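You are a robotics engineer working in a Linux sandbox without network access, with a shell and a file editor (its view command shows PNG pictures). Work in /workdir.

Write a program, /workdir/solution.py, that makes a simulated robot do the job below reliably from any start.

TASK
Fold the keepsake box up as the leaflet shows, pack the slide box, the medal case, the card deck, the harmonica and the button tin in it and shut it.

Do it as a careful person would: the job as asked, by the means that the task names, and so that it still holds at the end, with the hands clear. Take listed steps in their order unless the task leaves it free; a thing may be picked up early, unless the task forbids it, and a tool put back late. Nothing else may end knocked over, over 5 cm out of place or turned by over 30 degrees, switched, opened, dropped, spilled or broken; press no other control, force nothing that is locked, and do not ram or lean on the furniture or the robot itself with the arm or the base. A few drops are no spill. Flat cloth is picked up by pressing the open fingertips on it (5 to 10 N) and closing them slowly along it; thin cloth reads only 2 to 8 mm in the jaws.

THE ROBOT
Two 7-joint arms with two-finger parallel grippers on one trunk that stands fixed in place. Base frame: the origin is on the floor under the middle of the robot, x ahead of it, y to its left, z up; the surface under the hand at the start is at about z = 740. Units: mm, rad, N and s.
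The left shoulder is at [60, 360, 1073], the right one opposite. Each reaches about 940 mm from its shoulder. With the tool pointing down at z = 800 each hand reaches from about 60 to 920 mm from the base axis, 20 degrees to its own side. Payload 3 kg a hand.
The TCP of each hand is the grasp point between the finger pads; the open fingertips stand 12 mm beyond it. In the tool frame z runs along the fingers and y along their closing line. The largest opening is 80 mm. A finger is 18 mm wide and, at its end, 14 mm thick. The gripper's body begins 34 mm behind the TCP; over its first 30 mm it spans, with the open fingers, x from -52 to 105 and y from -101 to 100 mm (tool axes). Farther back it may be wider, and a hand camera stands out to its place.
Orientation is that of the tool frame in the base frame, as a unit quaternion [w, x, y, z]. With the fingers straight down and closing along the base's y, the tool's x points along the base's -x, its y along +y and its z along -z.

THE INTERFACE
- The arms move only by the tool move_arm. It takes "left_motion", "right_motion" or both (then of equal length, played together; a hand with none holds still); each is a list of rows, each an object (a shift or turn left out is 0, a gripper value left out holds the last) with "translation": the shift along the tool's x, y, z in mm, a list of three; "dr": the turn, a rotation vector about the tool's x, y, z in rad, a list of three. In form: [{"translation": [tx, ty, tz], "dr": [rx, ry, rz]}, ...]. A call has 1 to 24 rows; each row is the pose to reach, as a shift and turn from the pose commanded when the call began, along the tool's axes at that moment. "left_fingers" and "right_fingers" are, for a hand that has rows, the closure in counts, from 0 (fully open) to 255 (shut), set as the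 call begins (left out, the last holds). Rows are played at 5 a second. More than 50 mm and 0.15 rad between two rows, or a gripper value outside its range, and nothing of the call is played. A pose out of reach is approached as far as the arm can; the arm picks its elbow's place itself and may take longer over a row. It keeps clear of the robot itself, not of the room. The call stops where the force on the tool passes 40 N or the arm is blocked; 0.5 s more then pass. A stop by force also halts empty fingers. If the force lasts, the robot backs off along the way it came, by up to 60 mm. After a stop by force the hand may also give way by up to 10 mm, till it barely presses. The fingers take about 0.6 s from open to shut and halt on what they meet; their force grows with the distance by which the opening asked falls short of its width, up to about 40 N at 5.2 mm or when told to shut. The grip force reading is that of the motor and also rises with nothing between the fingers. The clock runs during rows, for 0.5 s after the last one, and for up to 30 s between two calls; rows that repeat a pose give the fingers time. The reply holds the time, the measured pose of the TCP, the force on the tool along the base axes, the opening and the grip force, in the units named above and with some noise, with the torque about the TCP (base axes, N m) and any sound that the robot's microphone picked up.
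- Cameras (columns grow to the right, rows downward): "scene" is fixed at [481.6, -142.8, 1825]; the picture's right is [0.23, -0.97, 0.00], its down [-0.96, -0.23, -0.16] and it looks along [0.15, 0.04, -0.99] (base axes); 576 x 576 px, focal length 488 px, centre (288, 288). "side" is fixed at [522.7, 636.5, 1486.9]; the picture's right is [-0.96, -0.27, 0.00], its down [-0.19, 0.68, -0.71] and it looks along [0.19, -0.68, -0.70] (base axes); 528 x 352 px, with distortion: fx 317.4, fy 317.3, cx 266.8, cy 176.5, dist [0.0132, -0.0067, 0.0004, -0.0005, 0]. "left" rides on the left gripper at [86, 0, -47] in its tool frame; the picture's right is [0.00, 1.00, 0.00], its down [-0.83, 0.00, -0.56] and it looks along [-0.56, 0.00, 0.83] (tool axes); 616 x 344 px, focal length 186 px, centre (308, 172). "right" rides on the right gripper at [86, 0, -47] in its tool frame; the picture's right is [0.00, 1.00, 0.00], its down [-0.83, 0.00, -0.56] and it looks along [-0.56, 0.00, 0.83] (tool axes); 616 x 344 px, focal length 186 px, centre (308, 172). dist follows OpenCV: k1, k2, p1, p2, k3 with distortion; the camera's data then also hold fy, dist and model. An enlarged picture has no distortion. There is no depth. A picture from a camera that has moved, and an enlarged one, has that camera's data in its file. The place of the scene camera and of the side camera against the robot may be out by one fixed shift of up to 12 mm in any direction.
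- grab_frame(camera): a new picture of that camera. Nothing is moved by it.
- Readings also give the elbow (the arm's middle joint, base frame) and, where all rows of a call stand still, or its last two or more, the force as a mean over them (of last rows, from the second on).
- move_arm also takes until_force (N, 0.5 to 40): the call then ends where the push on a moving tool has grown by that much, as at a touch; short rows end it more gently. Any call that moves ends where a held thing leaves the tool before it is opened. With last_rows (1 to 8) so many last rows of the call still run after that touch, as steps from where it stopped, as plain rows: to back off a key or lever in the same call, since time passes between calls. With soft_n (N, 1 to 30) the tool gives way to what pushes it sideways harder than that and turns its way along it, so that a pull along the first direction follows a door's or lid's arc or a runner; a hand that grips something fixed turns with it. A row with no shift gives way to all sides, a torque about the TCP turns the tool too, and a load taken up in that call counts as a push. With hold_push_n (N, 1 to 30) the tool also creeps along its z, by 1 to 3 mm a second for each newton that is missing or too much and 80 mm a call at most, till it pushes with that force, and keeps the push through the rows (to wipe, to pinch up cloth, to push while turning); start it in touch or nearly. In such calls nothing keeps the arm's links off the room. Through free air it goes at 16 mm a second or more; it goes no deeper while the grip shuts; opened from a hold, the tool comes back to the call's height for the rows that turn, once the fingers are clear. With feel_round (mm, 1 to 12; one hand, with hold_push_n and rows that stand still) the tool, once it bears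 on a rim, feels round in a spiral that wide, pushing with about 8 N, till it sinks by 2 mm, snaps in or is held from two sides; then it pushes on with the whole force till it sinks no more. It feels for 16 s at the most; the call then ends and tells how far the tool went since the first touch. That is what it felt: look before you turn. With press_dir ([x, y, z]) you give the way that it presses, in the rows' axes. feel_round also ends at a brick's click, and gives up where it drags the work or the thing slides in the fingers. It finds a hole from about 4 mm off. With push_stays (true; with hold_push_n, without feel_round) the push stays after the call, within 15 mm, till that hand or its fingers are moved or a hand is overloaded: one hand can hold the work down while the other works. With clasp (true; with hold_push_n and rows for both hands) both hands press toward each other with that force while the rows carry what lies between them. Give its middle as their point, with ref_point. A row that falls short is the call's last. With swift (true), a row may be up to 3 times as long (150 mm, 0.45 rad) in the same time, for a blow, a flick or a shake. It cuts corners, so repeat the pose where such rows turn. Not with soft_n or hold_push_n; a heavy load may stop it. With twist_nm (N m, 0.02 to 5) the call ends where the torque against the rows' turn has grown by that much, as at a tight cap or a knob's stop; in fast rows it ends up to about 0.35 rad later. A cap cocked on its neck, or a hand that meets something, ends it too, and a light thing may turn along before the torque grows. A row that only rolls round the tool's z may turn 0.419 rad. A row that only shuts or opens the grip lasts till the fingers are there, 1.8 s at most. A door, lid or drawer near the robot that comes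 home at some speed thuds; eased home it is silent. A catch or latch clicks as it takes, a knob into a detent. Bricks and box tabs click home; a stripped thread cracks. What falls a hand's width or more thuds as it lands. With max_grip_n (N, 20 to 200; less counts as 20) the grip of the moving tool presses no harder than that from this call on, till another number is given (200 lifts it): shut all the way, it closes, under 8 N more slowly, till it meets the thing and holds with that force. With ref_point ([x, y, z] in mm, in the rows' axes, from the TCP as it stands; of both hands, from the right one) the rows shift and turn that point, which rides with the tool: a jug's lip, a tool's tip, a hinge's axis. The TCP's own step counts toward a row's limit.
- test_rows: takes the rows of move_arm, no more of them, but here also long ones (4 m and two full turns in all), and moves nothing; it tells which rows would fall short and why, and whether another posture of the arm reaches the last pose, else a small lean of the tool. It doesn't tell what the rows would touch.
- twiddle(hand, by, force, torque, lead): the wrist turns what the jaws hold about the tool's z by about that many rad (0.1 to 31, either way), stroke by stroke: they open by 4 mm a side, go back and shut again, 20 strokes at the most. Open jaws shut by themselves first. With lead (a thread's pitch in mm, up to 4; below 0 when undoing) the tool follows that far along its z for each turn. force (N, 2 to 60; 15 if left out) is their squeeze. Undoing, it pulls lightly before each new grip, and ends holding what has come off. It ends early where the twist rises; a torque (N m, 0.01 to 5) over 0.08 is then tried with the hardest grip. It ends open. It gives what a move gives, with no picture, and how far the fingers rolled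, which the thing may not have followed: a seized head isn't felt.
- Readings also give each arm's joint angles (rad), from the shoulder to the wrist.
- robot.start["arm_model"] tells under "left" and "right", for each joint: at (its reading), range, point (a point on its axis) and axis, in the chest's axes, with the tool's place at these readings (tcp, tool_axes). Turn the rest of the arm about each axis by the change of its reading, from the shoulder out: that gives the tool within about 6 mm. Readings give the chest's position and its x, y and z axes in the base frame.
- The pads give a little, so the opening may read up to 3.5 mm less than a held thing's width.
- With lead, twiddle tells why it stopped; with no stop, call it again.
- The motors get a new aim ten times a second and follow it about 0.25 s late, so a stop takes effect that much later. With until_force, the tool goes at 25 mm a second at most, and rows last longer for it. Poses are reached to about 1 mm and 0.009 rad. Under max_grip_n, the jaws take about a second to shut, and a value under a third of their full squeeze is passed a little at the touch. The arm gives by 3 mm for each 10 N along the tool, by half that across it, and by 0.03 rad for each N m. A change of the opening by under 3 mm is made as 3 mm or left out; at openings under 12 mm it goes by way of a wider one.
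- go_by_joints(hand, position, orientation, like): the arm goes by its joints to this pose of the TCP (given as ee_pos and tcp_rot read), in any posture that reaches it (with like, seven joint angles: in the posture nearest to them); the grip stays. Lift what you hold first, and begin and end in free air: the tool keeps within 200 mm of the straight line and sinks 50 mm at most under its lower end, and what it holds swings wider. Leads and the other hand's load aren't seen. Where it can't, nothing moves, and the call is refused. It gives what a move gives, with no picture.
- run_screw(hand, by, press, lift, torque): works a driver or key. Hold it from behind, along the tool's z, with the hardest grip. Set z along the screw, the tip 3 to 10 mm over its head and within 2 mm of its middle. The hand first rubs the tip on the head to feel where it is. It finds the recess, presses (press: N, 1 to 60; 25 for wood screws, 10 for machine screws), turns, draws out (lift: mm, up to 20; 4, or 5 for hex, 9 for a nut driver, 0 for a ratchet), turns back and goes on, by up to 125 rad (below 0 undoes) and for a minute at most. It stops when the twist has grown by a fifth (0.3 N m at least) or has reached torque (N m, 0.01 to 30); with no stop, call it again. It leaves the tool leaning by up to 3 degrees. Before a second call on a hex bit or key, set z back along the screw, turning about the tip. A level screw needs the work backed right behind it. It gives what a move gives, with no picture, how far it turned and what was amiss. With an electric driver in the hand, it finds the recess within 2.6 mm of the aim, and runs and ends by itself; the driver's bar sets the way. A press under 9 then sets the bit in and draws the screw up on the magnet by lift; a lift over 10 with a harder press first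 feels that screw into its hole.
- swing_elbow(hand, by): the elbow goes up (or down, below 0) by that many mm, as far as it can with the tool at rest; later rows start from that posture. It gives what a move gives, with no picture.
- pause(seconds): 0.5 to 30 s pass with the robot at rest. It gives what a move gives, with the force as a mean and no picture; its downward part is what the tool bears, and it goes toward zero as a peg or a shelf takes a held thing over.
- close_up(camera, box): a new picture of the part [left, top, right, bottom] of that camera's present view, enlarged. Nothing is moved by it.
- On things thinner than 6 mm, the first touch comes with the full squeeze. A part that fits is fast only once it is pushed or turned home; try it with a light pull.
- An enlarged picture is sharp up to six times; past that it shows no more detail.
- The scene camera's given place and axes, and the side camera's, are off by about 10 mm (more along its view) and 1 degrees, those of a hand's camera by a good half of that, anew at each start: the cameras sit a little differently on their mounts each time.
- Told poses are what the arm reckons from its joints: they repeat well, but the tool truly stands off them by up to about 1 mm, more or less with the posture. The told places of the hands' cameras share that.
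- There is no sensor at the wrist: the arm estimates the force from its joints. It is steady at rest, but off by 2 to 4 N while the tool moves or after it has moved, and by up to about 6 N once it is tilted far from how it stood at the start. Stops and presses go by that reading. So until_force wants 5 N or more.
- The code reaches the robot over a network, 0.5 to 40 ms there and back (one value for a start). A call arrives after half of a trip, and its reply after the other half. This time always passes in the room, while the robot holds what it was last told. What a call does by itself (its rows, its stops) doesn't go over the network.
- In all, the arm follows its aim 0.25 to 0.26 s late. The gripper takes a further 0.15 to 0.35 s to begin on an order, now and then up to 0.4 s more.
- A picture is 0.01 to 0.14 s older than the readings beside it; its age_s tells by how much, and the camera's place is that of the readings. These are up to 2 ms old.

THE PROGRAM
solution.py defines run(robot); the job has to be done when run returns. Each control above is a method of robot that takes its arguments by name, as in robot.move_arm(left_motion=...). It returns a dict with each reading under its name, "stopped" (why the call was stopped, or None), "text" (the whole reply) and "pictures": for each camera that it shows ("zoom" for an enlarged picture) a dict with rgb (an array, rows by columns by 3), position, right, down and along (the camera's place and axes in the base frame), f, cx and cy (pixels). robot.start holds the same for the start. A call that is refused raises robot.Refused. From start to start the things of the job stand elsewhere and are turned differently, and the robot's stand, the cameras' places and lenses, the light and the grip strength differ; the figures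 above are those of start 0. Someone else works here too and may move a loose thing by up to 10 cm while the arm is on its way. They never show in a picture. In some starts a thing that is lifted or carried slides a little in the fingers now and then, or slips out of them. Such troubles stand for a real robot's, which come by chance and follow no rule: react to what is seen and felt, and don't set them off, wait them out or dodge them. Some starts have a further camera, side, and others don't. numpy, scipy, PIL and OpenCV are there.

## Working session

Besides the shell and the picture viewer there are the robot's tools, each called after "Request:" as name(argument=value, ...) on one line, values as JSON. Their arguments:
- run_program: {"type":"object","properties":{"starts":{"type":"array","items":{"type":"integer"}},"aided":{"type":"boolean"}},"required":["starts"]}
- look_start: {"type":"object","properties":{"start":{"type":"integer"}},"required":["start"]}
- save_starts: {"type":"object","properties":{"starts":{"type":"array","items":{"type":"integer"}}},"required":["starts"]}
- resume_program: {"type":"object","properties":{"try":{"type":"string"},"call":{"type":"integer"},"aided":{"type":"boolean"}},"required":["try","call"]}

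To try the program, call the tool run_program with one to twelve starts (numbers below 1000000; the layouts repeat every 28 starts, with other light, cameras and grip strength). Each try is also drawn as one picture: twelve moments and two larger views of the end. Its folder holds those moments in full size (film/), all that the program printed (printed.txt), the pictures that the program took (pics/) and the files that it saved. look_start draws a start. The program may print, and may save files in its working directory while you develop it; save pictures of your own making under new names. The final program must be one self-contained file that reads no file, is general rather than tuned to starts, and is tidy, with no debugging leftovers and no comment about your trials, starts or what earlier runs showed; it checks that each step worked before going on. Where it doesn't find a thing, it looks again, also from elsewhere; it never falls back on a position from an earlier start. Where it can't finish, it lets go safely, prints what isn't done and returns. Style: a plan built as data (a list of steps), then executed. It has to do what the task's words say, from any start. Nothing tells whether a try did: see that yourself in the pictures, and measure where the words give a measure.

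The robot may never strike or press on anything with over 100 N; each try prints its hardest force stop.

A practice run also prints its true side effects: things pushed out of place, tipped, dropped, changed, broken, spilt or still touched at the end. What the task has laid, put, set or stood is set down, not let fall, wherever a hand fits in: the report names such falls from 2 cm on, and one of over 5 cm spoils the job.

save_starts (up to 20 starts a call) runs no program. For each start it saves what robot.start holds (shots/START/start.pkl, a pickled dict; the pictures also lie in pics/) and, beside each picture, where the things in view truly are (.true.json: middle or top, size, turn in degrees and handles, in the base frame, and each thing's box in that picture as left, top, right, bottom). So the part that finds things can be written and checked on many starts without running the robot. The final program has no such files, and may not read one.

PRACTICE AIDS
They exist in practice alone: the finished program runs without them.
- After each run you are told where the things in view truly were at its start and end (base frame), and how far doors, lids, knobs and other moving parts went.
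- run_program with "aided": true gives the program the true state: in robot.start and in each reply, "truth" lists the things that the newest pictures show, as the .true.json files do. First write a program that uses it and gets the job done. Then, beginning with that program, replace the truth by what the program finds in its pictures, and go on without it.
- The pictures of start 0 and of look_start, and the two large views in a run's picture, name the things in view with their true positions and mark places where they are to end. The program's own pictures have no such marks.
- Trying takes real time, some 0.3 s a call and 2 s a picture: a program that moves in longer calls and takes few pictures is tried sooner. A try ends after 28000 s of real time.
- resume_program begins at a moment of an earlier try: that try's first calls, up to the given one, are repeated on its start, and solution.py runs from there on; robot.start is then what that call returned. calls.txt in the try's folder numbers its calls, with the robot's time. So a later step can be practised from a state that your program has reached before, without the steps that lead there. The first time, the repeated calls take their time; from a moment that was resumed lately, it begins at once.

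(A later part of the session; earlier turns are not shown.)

```bash
cd /workdir; cat src/c_vision.py; cat dev/off.py; cat dev/wrap.py; cat dev/mk.py
```

```text
# ---------------------------------------------------------------------------------- the eyes

NEAR = 20.0                          # what lies nearer to a camera's plane than this is not drawn
CARD_WARMTH, CARD_GREEN = 0.54, 0.07    # the colour of card


class Camera:
    """A hand's camera: how it sits off its told place, and its colour cast."""

    def __init__(self):
        self.mount = np.zeros(6)
        self.cast = np.zeros(2)


class View:
    """A picture of a hand's camera, with its colours as warmth (red over blue) and green."""

    def __init__(self, picture, camera, flip, tool, gap, load=()):
        self.camera = camera
        self.origin = flip @ picture['position']
        self.axes = np.array([picture['right'], picture['down'], picture['along']]) @ flip
        self.f = picture['f']
        self.centre = np.array([picture['cx'], picture['cy']]) - 0.5
        smooth = cv2.GaussianBlur(np.asarray(picture['rgb'], np.float32), (0, 0), 0.7)
        red, green, blue = np.moveaxis(np.log(smooth + 4), 2, 0)
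        self.hues = red - blue, green - (red + blue) / 2
        self.glare = smooth[..., 0] > 215
        self.shape = red.shape
        self.free = ~self.hidden(tool, gap, load)
        self.classify()

    def classify(self):
        self.warmth, self.green = (hue - np.float32(cast) for hue, cast in zip(self.hues, self.camera.cast))
        self.card = (self.warmth > 0.3) & (self.green > -0.02) & (self.green < 0.22) & self.free
        self.table = (self.warmth < -0.04) & (self.green > -0.015) & (self.green < 0.14) & self.free & ~self.glare
        evidence = np.where(self.card, 1, np.where(self.table, -1, -0.4 * self.free)).astype(np.float32)
        self.evidence = cv2.resize(evidence, None, fx=0.5, fy=0.5, interpolation=cv2.INTER_AREA)

    def balance(self, state):
        """Take the camera's colour cast from the card of the blank."""
        on_blank = (self.draw(faces(state)) > 0) & self.card
        if on_blank.sum() > 500:
            self.camera.cast = np.array([np.median(hue[on_blank]) for hue in self.hues]) - [CARD_WARMTH, CARD_GREEN]
            self.classify()

    def hidden(self, tool, gap, load):
        """The part of the picture that the hand's own fingers, and its load, may hide."""
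        profile = (-4, 16), (18, 16), (-4, -40), (34, -40)
        parts = [[(x, side * (gap / 2 + y), z) for x in (-14, 14) for y, z in profile] for side in (-1, 1)]
        mask = np.zeros(self.shape, np.uint8)
        for corners in parts + [load]:
            self.fill(mask, self.project(tool[0] + np.reshape(corners, (-1, 3)) @ tool[1].T)[0])
        return mask > 0

    def lens(self, mount=None):
        mount = self.camera.mount if mount is None else mount
        axes = Rotation.from_rotvec(mount[3:], degrees=True).as_matrix() @ self.axes
        return self.origin + mount[:3] @ self.axes, axes

    def project(self, points, mount=None):
        """The pixels of points, and whether each lies before the camera."""
        origin, axes = self.lens(mount)
        local = (points - origin) @ axes.T
        return self.centre + self.f * local[..., :2] / np.maximum(local[..., 2:], NEAR), local[..., 2] > NEAR

    def ground(self, pixels, height=0.0):
        """The points at that height over the table which show at pixels."""
        origin, axes = self.lens()
        rays = np.insert((pixels - self.centre) / self.f, 2, 1.0, axis=-1) @ axes
        return origin + rays * (TABLE + height - origin[2]) / np.minimum(rays[..., 2:], -0.05)

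    @staticmethod
    def fill(mask, pixels):
        if len(pixels) > 2:
            cv2.fillConvexPoly(mask, cv2.convexHull(np.int32(np.clip(pixels, -1900, 1900) * 16)), 1, shift=4)

    @staticmethod
    def sample(image, pixels):
        pixels = np.float32(pixels).reshape(len(pixels), -1, 2)
        return cv2.remap(np.float32(image), pixels[..., 0], pixels[..., 1], cv2.INTER_LINEAR)

    def draw(self, points, scale=1.0):
        """The blank's silhouette, from the rim points of its two faces."""
        pixels, seen = self.project(points)
        pixels = (pixels + 0.5) * scale - 0.5
        mask = np.zeros(np.int32(np.multiply(self.shape, scale)), np.uint8)
        for part in RIM_PARTS:
            self.fill(mask, pixels[:, part][seen[:, part]])
        return mask

    def overlap(self, points):
        """How well the silhouette covers what looks like card, and nothing else."""
        return float((self.evidence * self.draw(points, 0.5)).sum())

    def outline(self, state, search):
        """Rim points on the silhouette, each with the edge that the picture shows near it."""
        points = faces(state)
        mask = self.draw(points)
        pixels, seen = self.project(points)
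        middle = pixels.mean(axis=0)
        frames = unfold(state)
        way = self.project(place(frames, RIM_POINT + RIM_WAY, RIM_PANEL))[0] - self.project(points.mean(axis=0))[0]
        normal = way[:, ::-1] * [1, -1] / (np.linalg.norm(way, axis=1, keepdims=True) + 1e-9)
        spread = abs(((pixels[1] - middle) * normal).sum(axis=1, keepdims=True))
        covered = [self.sample(mask, middle + s * (spread + 2.5) * normal)[:, 0] > 0.05 for s in (1, -1)]
        normal[covered[0]] *= -1
        upper = ((pixels[1] - pixels[0]) * normal).sum(axis=1) > 0
        edge = np.where(upper[:, None], pixels[1], pixels[0])
        inside = ((edge > search + 3) & (edge < np.array(self.shape[::-1]) - search - 4)).all(axis=1)
        keep = np.flatnonzero(seen.all(axis=0) & inside & (covered[0] != covered[1]) & ~RIM_CORNER)
        offsets = np.arange(-search - 2, search + 2.1, 0.5)
        line = edge[keep, None] + offsets[:, None] * normal[keep, None]
        if len(keep):
            free = self.sample(self.free, line).min(axis=1) > 0.5
            keep, line = keep[free], line[free]
        if not len(keep):
            return None
        warmth, card = self.sample(self.warmth, line), self.sample(self.card, line)
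        level = warmth - (CARD_WARMTH + np.clip(warmth[:, 4:].min(axis=1, keepdims=True), -0.35, 0.15)) / 2
        crossing = (level[:, 3:-4] > 0) & (level[:, 4:-3] <= 0) & (card[:, :-7] > 0.5) & (card[:, 7:] < 0.5)
        best = np.where(crossing, abs(offsets[3:-4] + 0.25), 99).argmin(axis=1) + 3
        row = np.arange(len(keep))
        a, b = level[row, best], level[row, best + 1]
        offset = offsets[best] + 0.5 * a / np.maximum(a - b, 1e-6)
        found = crossing.any(axis=1)
        local = RIM_POINT[keep] + np.where(upper[keep], HALF_CARD, -HALF_CARD)[:, None] * UP
        return Edges(self, local, RIM_PANEL[keep], normal[keep],
                     (edge[keep] * normal[keep]).sum(axis=1) + np.where(found, offset, 0), found)


class Edges(namedtuple('Edges', 'view points panels normals levels found')):
    def misfit(self, frames, mount=None):
        """By how many pixels the edges seen lie outside the model's."""
        pixels, _ = self.view.project(place(frames, self.points, self.panels), mount)
        return self.levels - (pixels * self.normals).sum(axis=1)


def ascend(score, start, steps, halvings):
    """A nearby maximum of score, by trying each of the steps both ways, then smaller ones."""
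    best, top = np.array(start, float), score(start)
    for scale in 0.5 ** np.arange(halvings + 1):
        for _ in range(12):
            before = top
            for step in steps:
                for sign in (scale, -scale):
                    value = score(best + sign * step)
                    if value > top:
                        best, top = best + sign * step, value
                        break
            if top == before:
                break
    return best, top


def coarse_pose(views, state, step, halvings):
    """Shift and turn the blank till its silhouette covers the card."""
    local = (faces(state) - [state[0], state[1], 0]) @ rz(state[2])

    def score(pose):
        points = local @ rz(pose[2]).T + [pose[0], pose[1], 0]
        return sum(view.overlap(points) for view in views)

    along = unit(state[2])
    steps = [np.array([step, 0, 0]), np.array([0, step, 0]), np.array([0, 0, step / 4]),
             np.array([*(along * step), step / 4])]
    pose, top = ascend(score, state[:3], steps, halvings)
    return np.concatenate([pose, state[3:]]), top


def coarse_angles(views, state, hinge, low, high):
    """The state with the hinge at each angle where the silhouette covers the card well, the best first."""
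    trials = np.tile(state, (int((high - low) / 4) + 1, 1))
    trials[:, INDEX[hinge]] = low + 4 * np.arange(len(trials))
    scores = np.array([sum(view.overlap(points) for view in views) for points in map(faces, trials)])
    scores -= 0.05 * abs(trials - state).sum(axis=1)
    padded = np.pad(scores, 1, constant_values=-np.inf)
    peaks = np.flatnonzero((scores >= padded[:-2]) & (scores > padded[2:]))
    return trials[peaks[np.argsort(-scores[peaks])]]


def fine_fit(views, state, doubt, camera=None):
    """Fit the state, which is known to within doubt, to the edges; given a camera, its mount too.

    Returns the state and the share of the silhouette that fits.
    """
    size = len(state)
    values = np.concatenate([state, camera.mount if camera else np.zeros(6)])
    prior = np.concatenate([state, np.zeros(6)])
    doubt = np.concatenate([doubt, [6, 6, 6, 1, 1, 1] if camera else np.zeros(6)])
    free = np.flatnonzero(doubt)
    share = 0.0

    def misfit(edges, values):
        frames = unfold(values[:size])
        return np.concatenate([e.misfit(frames, values[size:] if camera else None) for e in edges])

    for search in (7, 5, 3, 3):
        edges = [e for e in (view.outline(values[:size], search) for view in views) if e]
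        if not edges:
            return values[:size], 0.0
        found = np.concatenate([e.found for e in edges])
        error = misfit(edges, values)
        slopes = np.stack([error - misfit(edges, values + 0.1 * np.eye(len(values))[i]) for i in free], axis=1) / 0.1
        change = np.zeros(len(free))
        for scale in (search / 2, search / 4, search / 4):
            weights = found / (1 + ((error - slopes @ change) / scale) ** 2) ** 2
            change = np.linalg.solve((slopes.T * weights) @ slopes + np.diag(doubt[free] ** -2.0),
                                     (slopes.T * weights) @ error + (prior - values)[free] / doubt[free] ** 2)
        values[free] += change
        if camera:
            camera.mount = values[size:].copy()
        share = float((found & (abs(error - slopes @ change) < 1.2)).sum() / max(len(found), 30))
    return values[:size], share


def pose_doubt(shift=30.0, spin=10.0):
    return np.concatenate([[shift, shift, spin], np.zeros(len(HINGES))])


def search_blank(views, state):
    """Look for the blank all over the views, however it is turned."""
    pixels = [np.argwhere(view.card[::4, ::4])[:, ::-1] * 4.0 for view in views]
    points = np.concatenate([view.ground(p) for view, p in zip(views, pixels)])
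    points = points[(abs(points[:, 0] - 650) < 300) & (abs(points[:, 1]) < 600)]
    if len(points) < 50:
        return state, 0.0
    trials = []
    for yaw in range(0, 360, 30):
        trial = state.copy()
        trial[:3] = *(np.median(points, axis=0) - rz(yaw) @ [0, 90, 0])[:2], yaw
        trials.append(coarse_pose(views, trial, 40.0, 1))
    best = sorted(trials, key=lambda trial: -trial[1])[:4]
    state = max((coarse_pose(views, trial[0], 10.0, 1) for trial in best), key=lambda trial: trial[1])[0]
    state[2] = wrap(state[2])
    return fine_fit(views, state, pose_doubt())


"""offline helpers: from off import *"""
import sys,glob,pickle,json,os
import numpy as np,cv2
from PIL import Image
np.set_printoptions(precision=1,suppress=True,linewidth=200)
exec(''.join(open(f).read() for f in sorted(glob.glob('/workdir/src/[a-z]_*.py'))))
class Run:
    def __init__(s,name):
        s.d=glob.glob(f'/workdir/runs/{name}')[0] if glob.glob(f'/workdir/runs/{name}') else glob.glob(f'/workdir/runs/{name}*')[0]
        s.r=[]
        with open(s.d+'/rec.pkl','rb') as f:
            while True:
                try: s.r.append(pickle.load(f))
                except EOFError: break
        s.vr={r['n']:r for r in s.r if r['kind']=='view'}
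        files=sorted((f for f in glob.glob(s.d+'/pics/*.json') if f.endswith(('left.json','right.json'))),key=lambda f:int(os.path.basename(f).split('_')[0]))
        files=[(f,json.load(open(f))) for f in files]
        s.file={}
        for n,r in s.vr.items():
            for i,(f,j) in enumerate(files):
                if np.abs(np.array(j['position'])-r['picture']['position']).max()<0.12 and np.abs(np.array(j['along'])-r['picture']['along']).max()<2e-3:
                    s.file[n]=f[:-5]+'.png'; files=files[i+1:]; break
    def of(s,kind): return [r for r in s.r if r['kind']==kind]
    def rgb(s,n): return np.array(Image.open(s.file[n]).convert('RGB'))
    def view(s,n,cam=None):
        r=s.vr[n]
        if cam is None:
            cam=Camera(); cam.mount=r['mount'].copy(); cam.cast=r['cast'].copy()
        v=View(dict(r['picture'],rgb=s.rgb(n)),cam,r['flip'],r['tool'],r['gap'],r['load']); v.rgb=s.rgb(n); v.n=n; v.rec=r
        return v
    def moves(s,a,b):
        for r in s.of('move'):
            if a<=r['n']<=b:
                print(f"#{r['n']} {r['hand'][0]} rows{r['rows']}",np.array(r['pos'])-[0,0,740],'F',np.array(r['F']),f"g{r['gap']:.1f} gf{r['gf']:.0f}",{k.replace('_fingers',''):(round(80*(1-v/255),1) if 'fingers' in k else v) for k,v in r['opts'].items() if k!='press_dir'},r['truth'],'STOP' if r['stopped'] else '')
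def overlay(v,state,k=2,things=()):
    im=cv2.resize(v.rgb,None,fx=k,fy=k,interpolation=cv2.INTER_CUBIC)
    if state is not None:
        px,seen=v.project(faces(state)[1])
        for part in RIM_PARTS:
            if seen[part].all(): cv2.polylines(im,[np.int32(((px[part]+.5)*k-.5)*16)],True,(0,0,255),1,cv2.LINE_AA,4)
        e=v.outline(state,5)
        if e:
            m=e.misfit(unfold(state)); p,_=v.project(place(unfold(state),e.points,e.panels))
            for q,nn,mm,f in zip(p,e.normals,m,e.found):
                cv2.circle(im,tuple(np.int32((q+nn*mm+.5)*k)),2,(0,255,0) if f and abs(mm)<1.2 else (255,0,0) if f else (255,0,255),-1)
    for name,pose,floor in things:
        cv2.polylines(im,[np.int32(cv2.convexHull(np.float32(v.project(THINGS[name].body(pose,floor))[0]))*k+k/2)],True,(255,0,255),1)
    cv2.putText(im,str(v.n),(5,20),0,.7,(255,255,0),2)
    return im
def sheet(ims,cols=2,out='/workdir/tmp/m.png'):
    ims=list(ims)
    while len(ims)%cols: ims.append(np.zeros_like(ims[0]))
    Image.fromarray(np.vstack([np.hstack(ims[i:i+cols]) for i in range(0,len(ims),cols)])).save(out)


# ======================================================================= development wrapper
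import pickle, time, base64, traceback
np.set_printoptions(precision=1, suppress=True, linewidth=200)
_LOG = open('log.txt', 'w')
_REC = open('rec.pkl', 'wb')
_G = {}
_ABBR = {'front wall': 'FW', 'wall top': 'WT', 'inner wall': 'IW', 'back wall': 'BW', 'lid': 'LID', 'flap': 'FL',
         'near side': 'NS', 'far side': 'FS', 'near front ear': 'nfe', 'far front ear': 'ffe', 'near back ear': 'nbe',
         'far back ear': 'fbe', 'near wing': 'NW', 'far wing': 'FWg'}


def _log(*a):
    p = _G['proxy']
    print(f"#{p.n} {p.t:.0f}s", *a, file=_LOG, flush=True)


def _rec(**k):
    pickle.dump(dict(k, n=_G['proxy'].n), _REC); _REC.flush()


class _Proxy:
    def __init__(s, robot, n):
        s.r, s.n, s.start, s.Refused, s.fresh, s.t = robot, n, robot.start, robot.Refused, {}, robot.start['time_s']
        s.take(robot.start); s.last = robot.start

    def take(s, r):
        s.t = r.get('time_s', s.t)
        if r.get('truth'):
            s.fresh = {t['name']: t for t in r['truth']}

    def __getattr__(s, name):
        f = getattr(s.r, name)

        def call(**kw):
            s.n += 1
            try:
                r = f(**kw)
            except s.Refused as e:
                _log('REFUSED', name, e); raise
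            s.take(r)
            extra = {k: v for k, v in r.items() if k not in s.start and k not in ('truth', 'text') and not any(w in k for w in ('allow', 'mean force', 'taken', 'stops so far', 'stopped in', 'still pressing'))}
            if name == 'move_arm':
                h = 'left' if 'left_motion' in kw else 'right'
                _rec(kind='move', hand=h, t=s.t, pos=r[h + '_ee_pos'], rot=r[h + '_tcp_rot'], F=r[h + '_contact_force'], gap=r[h + '_finger_gap'],
                     gf=r[h + '_finger_force'], q={x: r[x + '_joint angles'] for x in HANDS}, truth=_tstr(), stopped=r['stopped'],
                     opts={k: v for k, v in kw.items() if 'motion' not in k}, rows=len(kw[h + '_motion']))
            if name == 'swing_elbow':
                _log('  elbow', kw['hand'], s.last.get(kw['hand'] + '_elbow'), '->', r[kw['hand'] + '_elbow'])
            if name != 'grab_frame':
                s.last = r
            if name in ('go_by_joints', 'swing_elbow'):
                h = kw['hand']
                _rec(kind='move', hand=h, t=s.t, pos=r[h + '_ee_pos'], rot=r[h + '_tcp_rot'], F=r[h + '_contact_force'], gap=r[h + '_finger_gap'],
                     gf=r[h + '_finger_force'], q={x: r[x + '_joint angles'] for x in HANDS}, truth=_tstr(), stopped=r['stopped'], opts={'joints': 1}, rows=0)
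            if r.get('stopped'):
                _log('  STOP', name, r['stopped'][:95], '|', _tstr())
            if extra:
                _log('  extra', str(extra)[:260])
            return r
        return call


def _mirrored():
    return 'job' in _G and _G['job'].arms.flip[1, 1] < 0


def _true():
    f = _G['proxy'].fresh
    st = np.full(3 + len(HINGES), np.nan)
    m = _mirrored()
    if 'keepsake box' in f:
        t = f['keepsake box']
        st[:3] = t['centre'][0], t['centre'][1], t['yaw']
        if m:
            st[1:3] = -st[1], wrap(180 - st[2])
    for h in HINGES:
        n = h.replace('near', 'right' if m else 'left').replace('far', 'left' if m else 'right').replace('wing', 'lid wing').replace('flap', 'lid flap')
        if 'keepsake box ' + n in f:
            st[INDEX[h]] = f['keepsake box ' + n]['now']
    return st


def _true_thing(name):
    t = _G['proxy'].fresh.get(name)
    if not t:
        return np.full(3, np.nan)
    return np.array([t['centre'][0], t['centre'][1], t['yaw']]) * ([1, -1, -1] if _mirrored() else 1)


def _tstr():
    t = _true()
    tilt = _G['proxy'].fresh.get('keepsake box', {}).get('tilt', 0)
    return f"T {t[0]:.0f} {t[1]:.0f} {t[2]:.0f} " + (f'tilt{tilt} ' if tilt else '') + ' '.join(f'{_ABBR[h]}={t[INDEX[h]]:.0f}' for h in HINGES if abs(t[INDEX[h]]) > 0.9)


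def _cmp(state):
    t = _true()
    e = state - t
    return (f"at {state[0]:.0f} {state[1]:.0f} {state[2]:.1f} err {e[0]:.1f} {e[1]:.1f} {wrap(e[2]):.1f} | " +
            ' '.join(f'{_ABBR[h]}={state[INDEX[h]]:.0f}/{t[INDEX[h]]:.0f}' for h in HINGES if abs(t[INDEX[h]]) > 0.9 or abs(state[INDEX[h]]) > 0.9))


def _hook(cls, name, before=None, after=None):
    f = getattr(cls, name)

    def g(self, *a, **k):
        ctx = before(self, *a, **k) if before else None
        r = f(self, *a, **k)
        if after:
            x = after(self, ctx, r, *a, **k)
            if x is not None:
                return x
        return r
    setattr(cls, name, g)


def _view_after(self, ctx, r, picture, camera, flip, tool, gap, load=()):
    self.n = _G['proxy'].n
    _rec(kind='view', picture={k: v for k, v in picture.items() if k != 'rgb'}, mount=camera.mount.copy(), cast=camera.cast.copy(), flip=flip, tool=tool,
         gap=gap, load=load, true=_true(), things={n: _true_thing(n) for n in THINGS})


_hook(View, '__init__', after=_view_after)
_fine = fine_fit


def fine_fit(*a, **k):
    r = _fine(*a, **k)
    _G.setdefault('shares', []).append(round(r[1], 2))
    return r


def _measure_before(self, views, spans=None):
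    _G['shares'] = []
    return self.blank.state.copy(), time.process_time()


def _measure_after(self, ctx, ok, views, spans=None):
    _rec(kind='measure', views=[v.n for v in views], prior=ctx[0], spans=spans, state=self.blank.state.copy(), ok=ok, true=_true(), shares=_G['shares'])
    _log('  measure', 'ok' if ok else 'FAILED', _G['shares'], f'{time.process_time() - ctx[1]:.1f}s', _cmp(self.blank.state))
    if CHEAT:
        t = _true()
        e = abs(self.blank.state - t)
        bad = e > np.r_[4, 6, 2, np.full(len(HINGES), 9)]
        if bad.any() or not ok:
            _log('  CHEAT', [(['x', 'y', 'yaw'] + HINGES)[i] for i in np.flatnonzero(bad)])
            self.blank.state = np.where(bad, t, self.blank.state)
            return True


_hook(Bench, 'measure', _measure_before, _measure_after)


def _sight_after(self, ctx, ok, name, views, allowed, floor=0.0):
    t = _true_thing(name)
    p = self.places.get(name, np.full(3, np.nan))
    _rec(kind='sight', views=[v.n for v in views], name=name, floor=floor, place=p, ok=ok, true=t, state=self.blank.state.copy(), before=ctx)
    _log('  sight', name, 'ok' if ok else 'FAILED', p, 'err', np.r_[p[:2] - t[:2], wrap(p[2] - t[2], 180)], _G.get('fits'))


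def _sight_before(self, name, *a, **k):
    _G['fits'] = []
    return self.places.get(name)


_hook(Bench, 'sight', _sight_before, _sight_after)
_find = find_thing


def find_thing(*a, **k):
    r = _find(*a, **k)
    _G.setdefault('fits', []).append(round(r[1], 2))
    return r


def _clear(*a, **k):
    _G['shares'] = []


_hook(Bench, 'find_blank', _clear, lambda self, c, r: _log('  found', _G['shares'], _cmp(self.blank.state)))
_hook(Bench, 'tune_camera', _clear, lambda self, c, r, hand: _log('  tuned', hand, _G['shares'], _cmp(self.blank.state), 'mount', self.cameras[hand].mount.round(2).tolist(), 'cast', self.cameras[hand].cast.round(2).tolist(), 'gain', round(self.gain[hand], 2)))
_hook(Bench, 'survey', None, lambda self, c, r: _log('  edge', self.edge, 'work', self.work.state[:3]))


def _trace(cls, name):
    def brief(a):
        return [np.round(x, 1).tolist() if isinstance(x, (np.ndarray, float)) else x for x in a if isinstance(x, (str, int, float, np.ndarray))]
    _hook(cls, name, lambda self, *a, **k: _log(' >', name, *brief(a)), lambda self, c, r, *a, **k: _log(' <', name, *brief([r]), _tstr()))


for _c, _names in TRACE(globals()):
    for _n in _names.split():
        _trace(_c, _n)


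def _save(job, number):
    d = {k: v for k, v in job.__dict__.items() if k not in ('arms', 'cameras', 'blank', 'work')}
    _rec(kind='step', number=number, title=PLAN[number][0], job=d, blank=job.blank.state, work=job.work.state, cams={h: c.__dict__ for h, c in job.cameras.items()},
         arms={k: v for k, v in job.arms.__dict__.items() if k not in ('robot', 'reply')})


_carry = carry_out


def run(robot):
    saved = pickle.loads(base64.b64decode(RESUME)) if RESUME and robot.start['time_s'] > 1 else None
    if saved:
        def _far(s):
            a = s['arms']
            return sum(np.linalg.norm(a['flip'] @ a['aim'][h][0] - robot.start[a['name'][h] + '_ee_pos']) for h in HANDS)
        saved = min(saved, key=_far)
    proxy = _G['proxy'] = _Proxy(robot, saved['n'] if saved else 0)
    job = _G['job'] = Job(proxy)
    first = 0
    if saved:
        job.__dict__.update(saved['job']); job.arms.__dict__.update(saved['arms'])
        job.blank.state, job.work.state = saved['blank'], saved['work']
        for h in HANDS:
            job.cameras[h].__dict__.update(saved['cams'][h])
        titles = [s[0] for s in PLAN]
        first = titles.index(FROM or saved['title'])
    t0 = time.time()
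    for number, (title, action, *arguments) in enumerate(PLAN):
        if number < first:
            continue
        _save(job, number)
        if UNTIL and title.startswith(UNTIL):
            print('until', title, f'call {proxy.n} t {proxy.t:.0f} real {time.time() - t0:.0f}'); return
        _log('STEP', number, title, f'(real {time.time() - t0:.0f})')
        try:
            _carry(job, getattr(Job, action.__name__), arguments)
        except (GiveUp, robot.Refused) as why:
            _log('GAVE UP', why)
            print('GAVE UP', title, why, f'call {proxy.n} t {proxy.t:.0f}')
            job.let_go()
            return
        except Exception:
            _log('CRASH', traceback.format_exc())
            print('CRASH', title, traceback.format_exc()[-400:])
            return
    _log('DONE', _tstr())
    print('DONE', f'call {proxy.n} t {proxy.t:.0f} real {time.time() - t0:.0f}')
"""mk.py [until=TITLE] [cheat=1] [resume=RUN:STEPNO] [from=TITLE] [extra=file] -> solution.py with the dev wrapper"""
import sys,glob,pickle,base64,py_compile
a=dict(x.split('=',1) for x in sys.argv[1:])
src=''.join(open(f).read() for f in sorted(glob.glob('/workdir/src/[a-z]_*.py')))
def records(d):
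    out=[]
    with open(d+'/rec.pkl','rb') as f:
        while True:
            try: out.append(pickle.load(f))
            except EOFError: return out
res=''
if 'resume' in a:
    rs=[]
    for part in a['resume'].split(','):
        run,step=part.split(':')
        d=(glob.glob(f'/workdir/runs/{run}') or glob.glob(f'/workdir/runs/{run}*'))[0]
        rec=records(d)
        r=[r for r in rec if r['kind']=='step' and r['number']==int(step)][0]
        print('resume',d.split('/')[-1],'call',r['n'],r['title'])
        rs.append(r)
    res=base64.b64encode(pickle.dumps(rs)).decode()
head=f"\n\nUNTIL={a.get('until','')!r}\nCHEAT={int(a.get('cheat',0))}\nFROM={a.get('from','')!r}\nRESUME={res!r}\n"
head+=open('/workdir/dev/trace.py').read()
extra=open('/workdir/dev/'+a['extra']).read() if 'extra' in a else ''
open(a.get('out','/workdir/solution.py'),'w').write(src+head+open('/workdir/dev/wrap.py').read()+extra)
py_compile.compile(a.get('out','/workdir/solution.py'),doraise=True)
```

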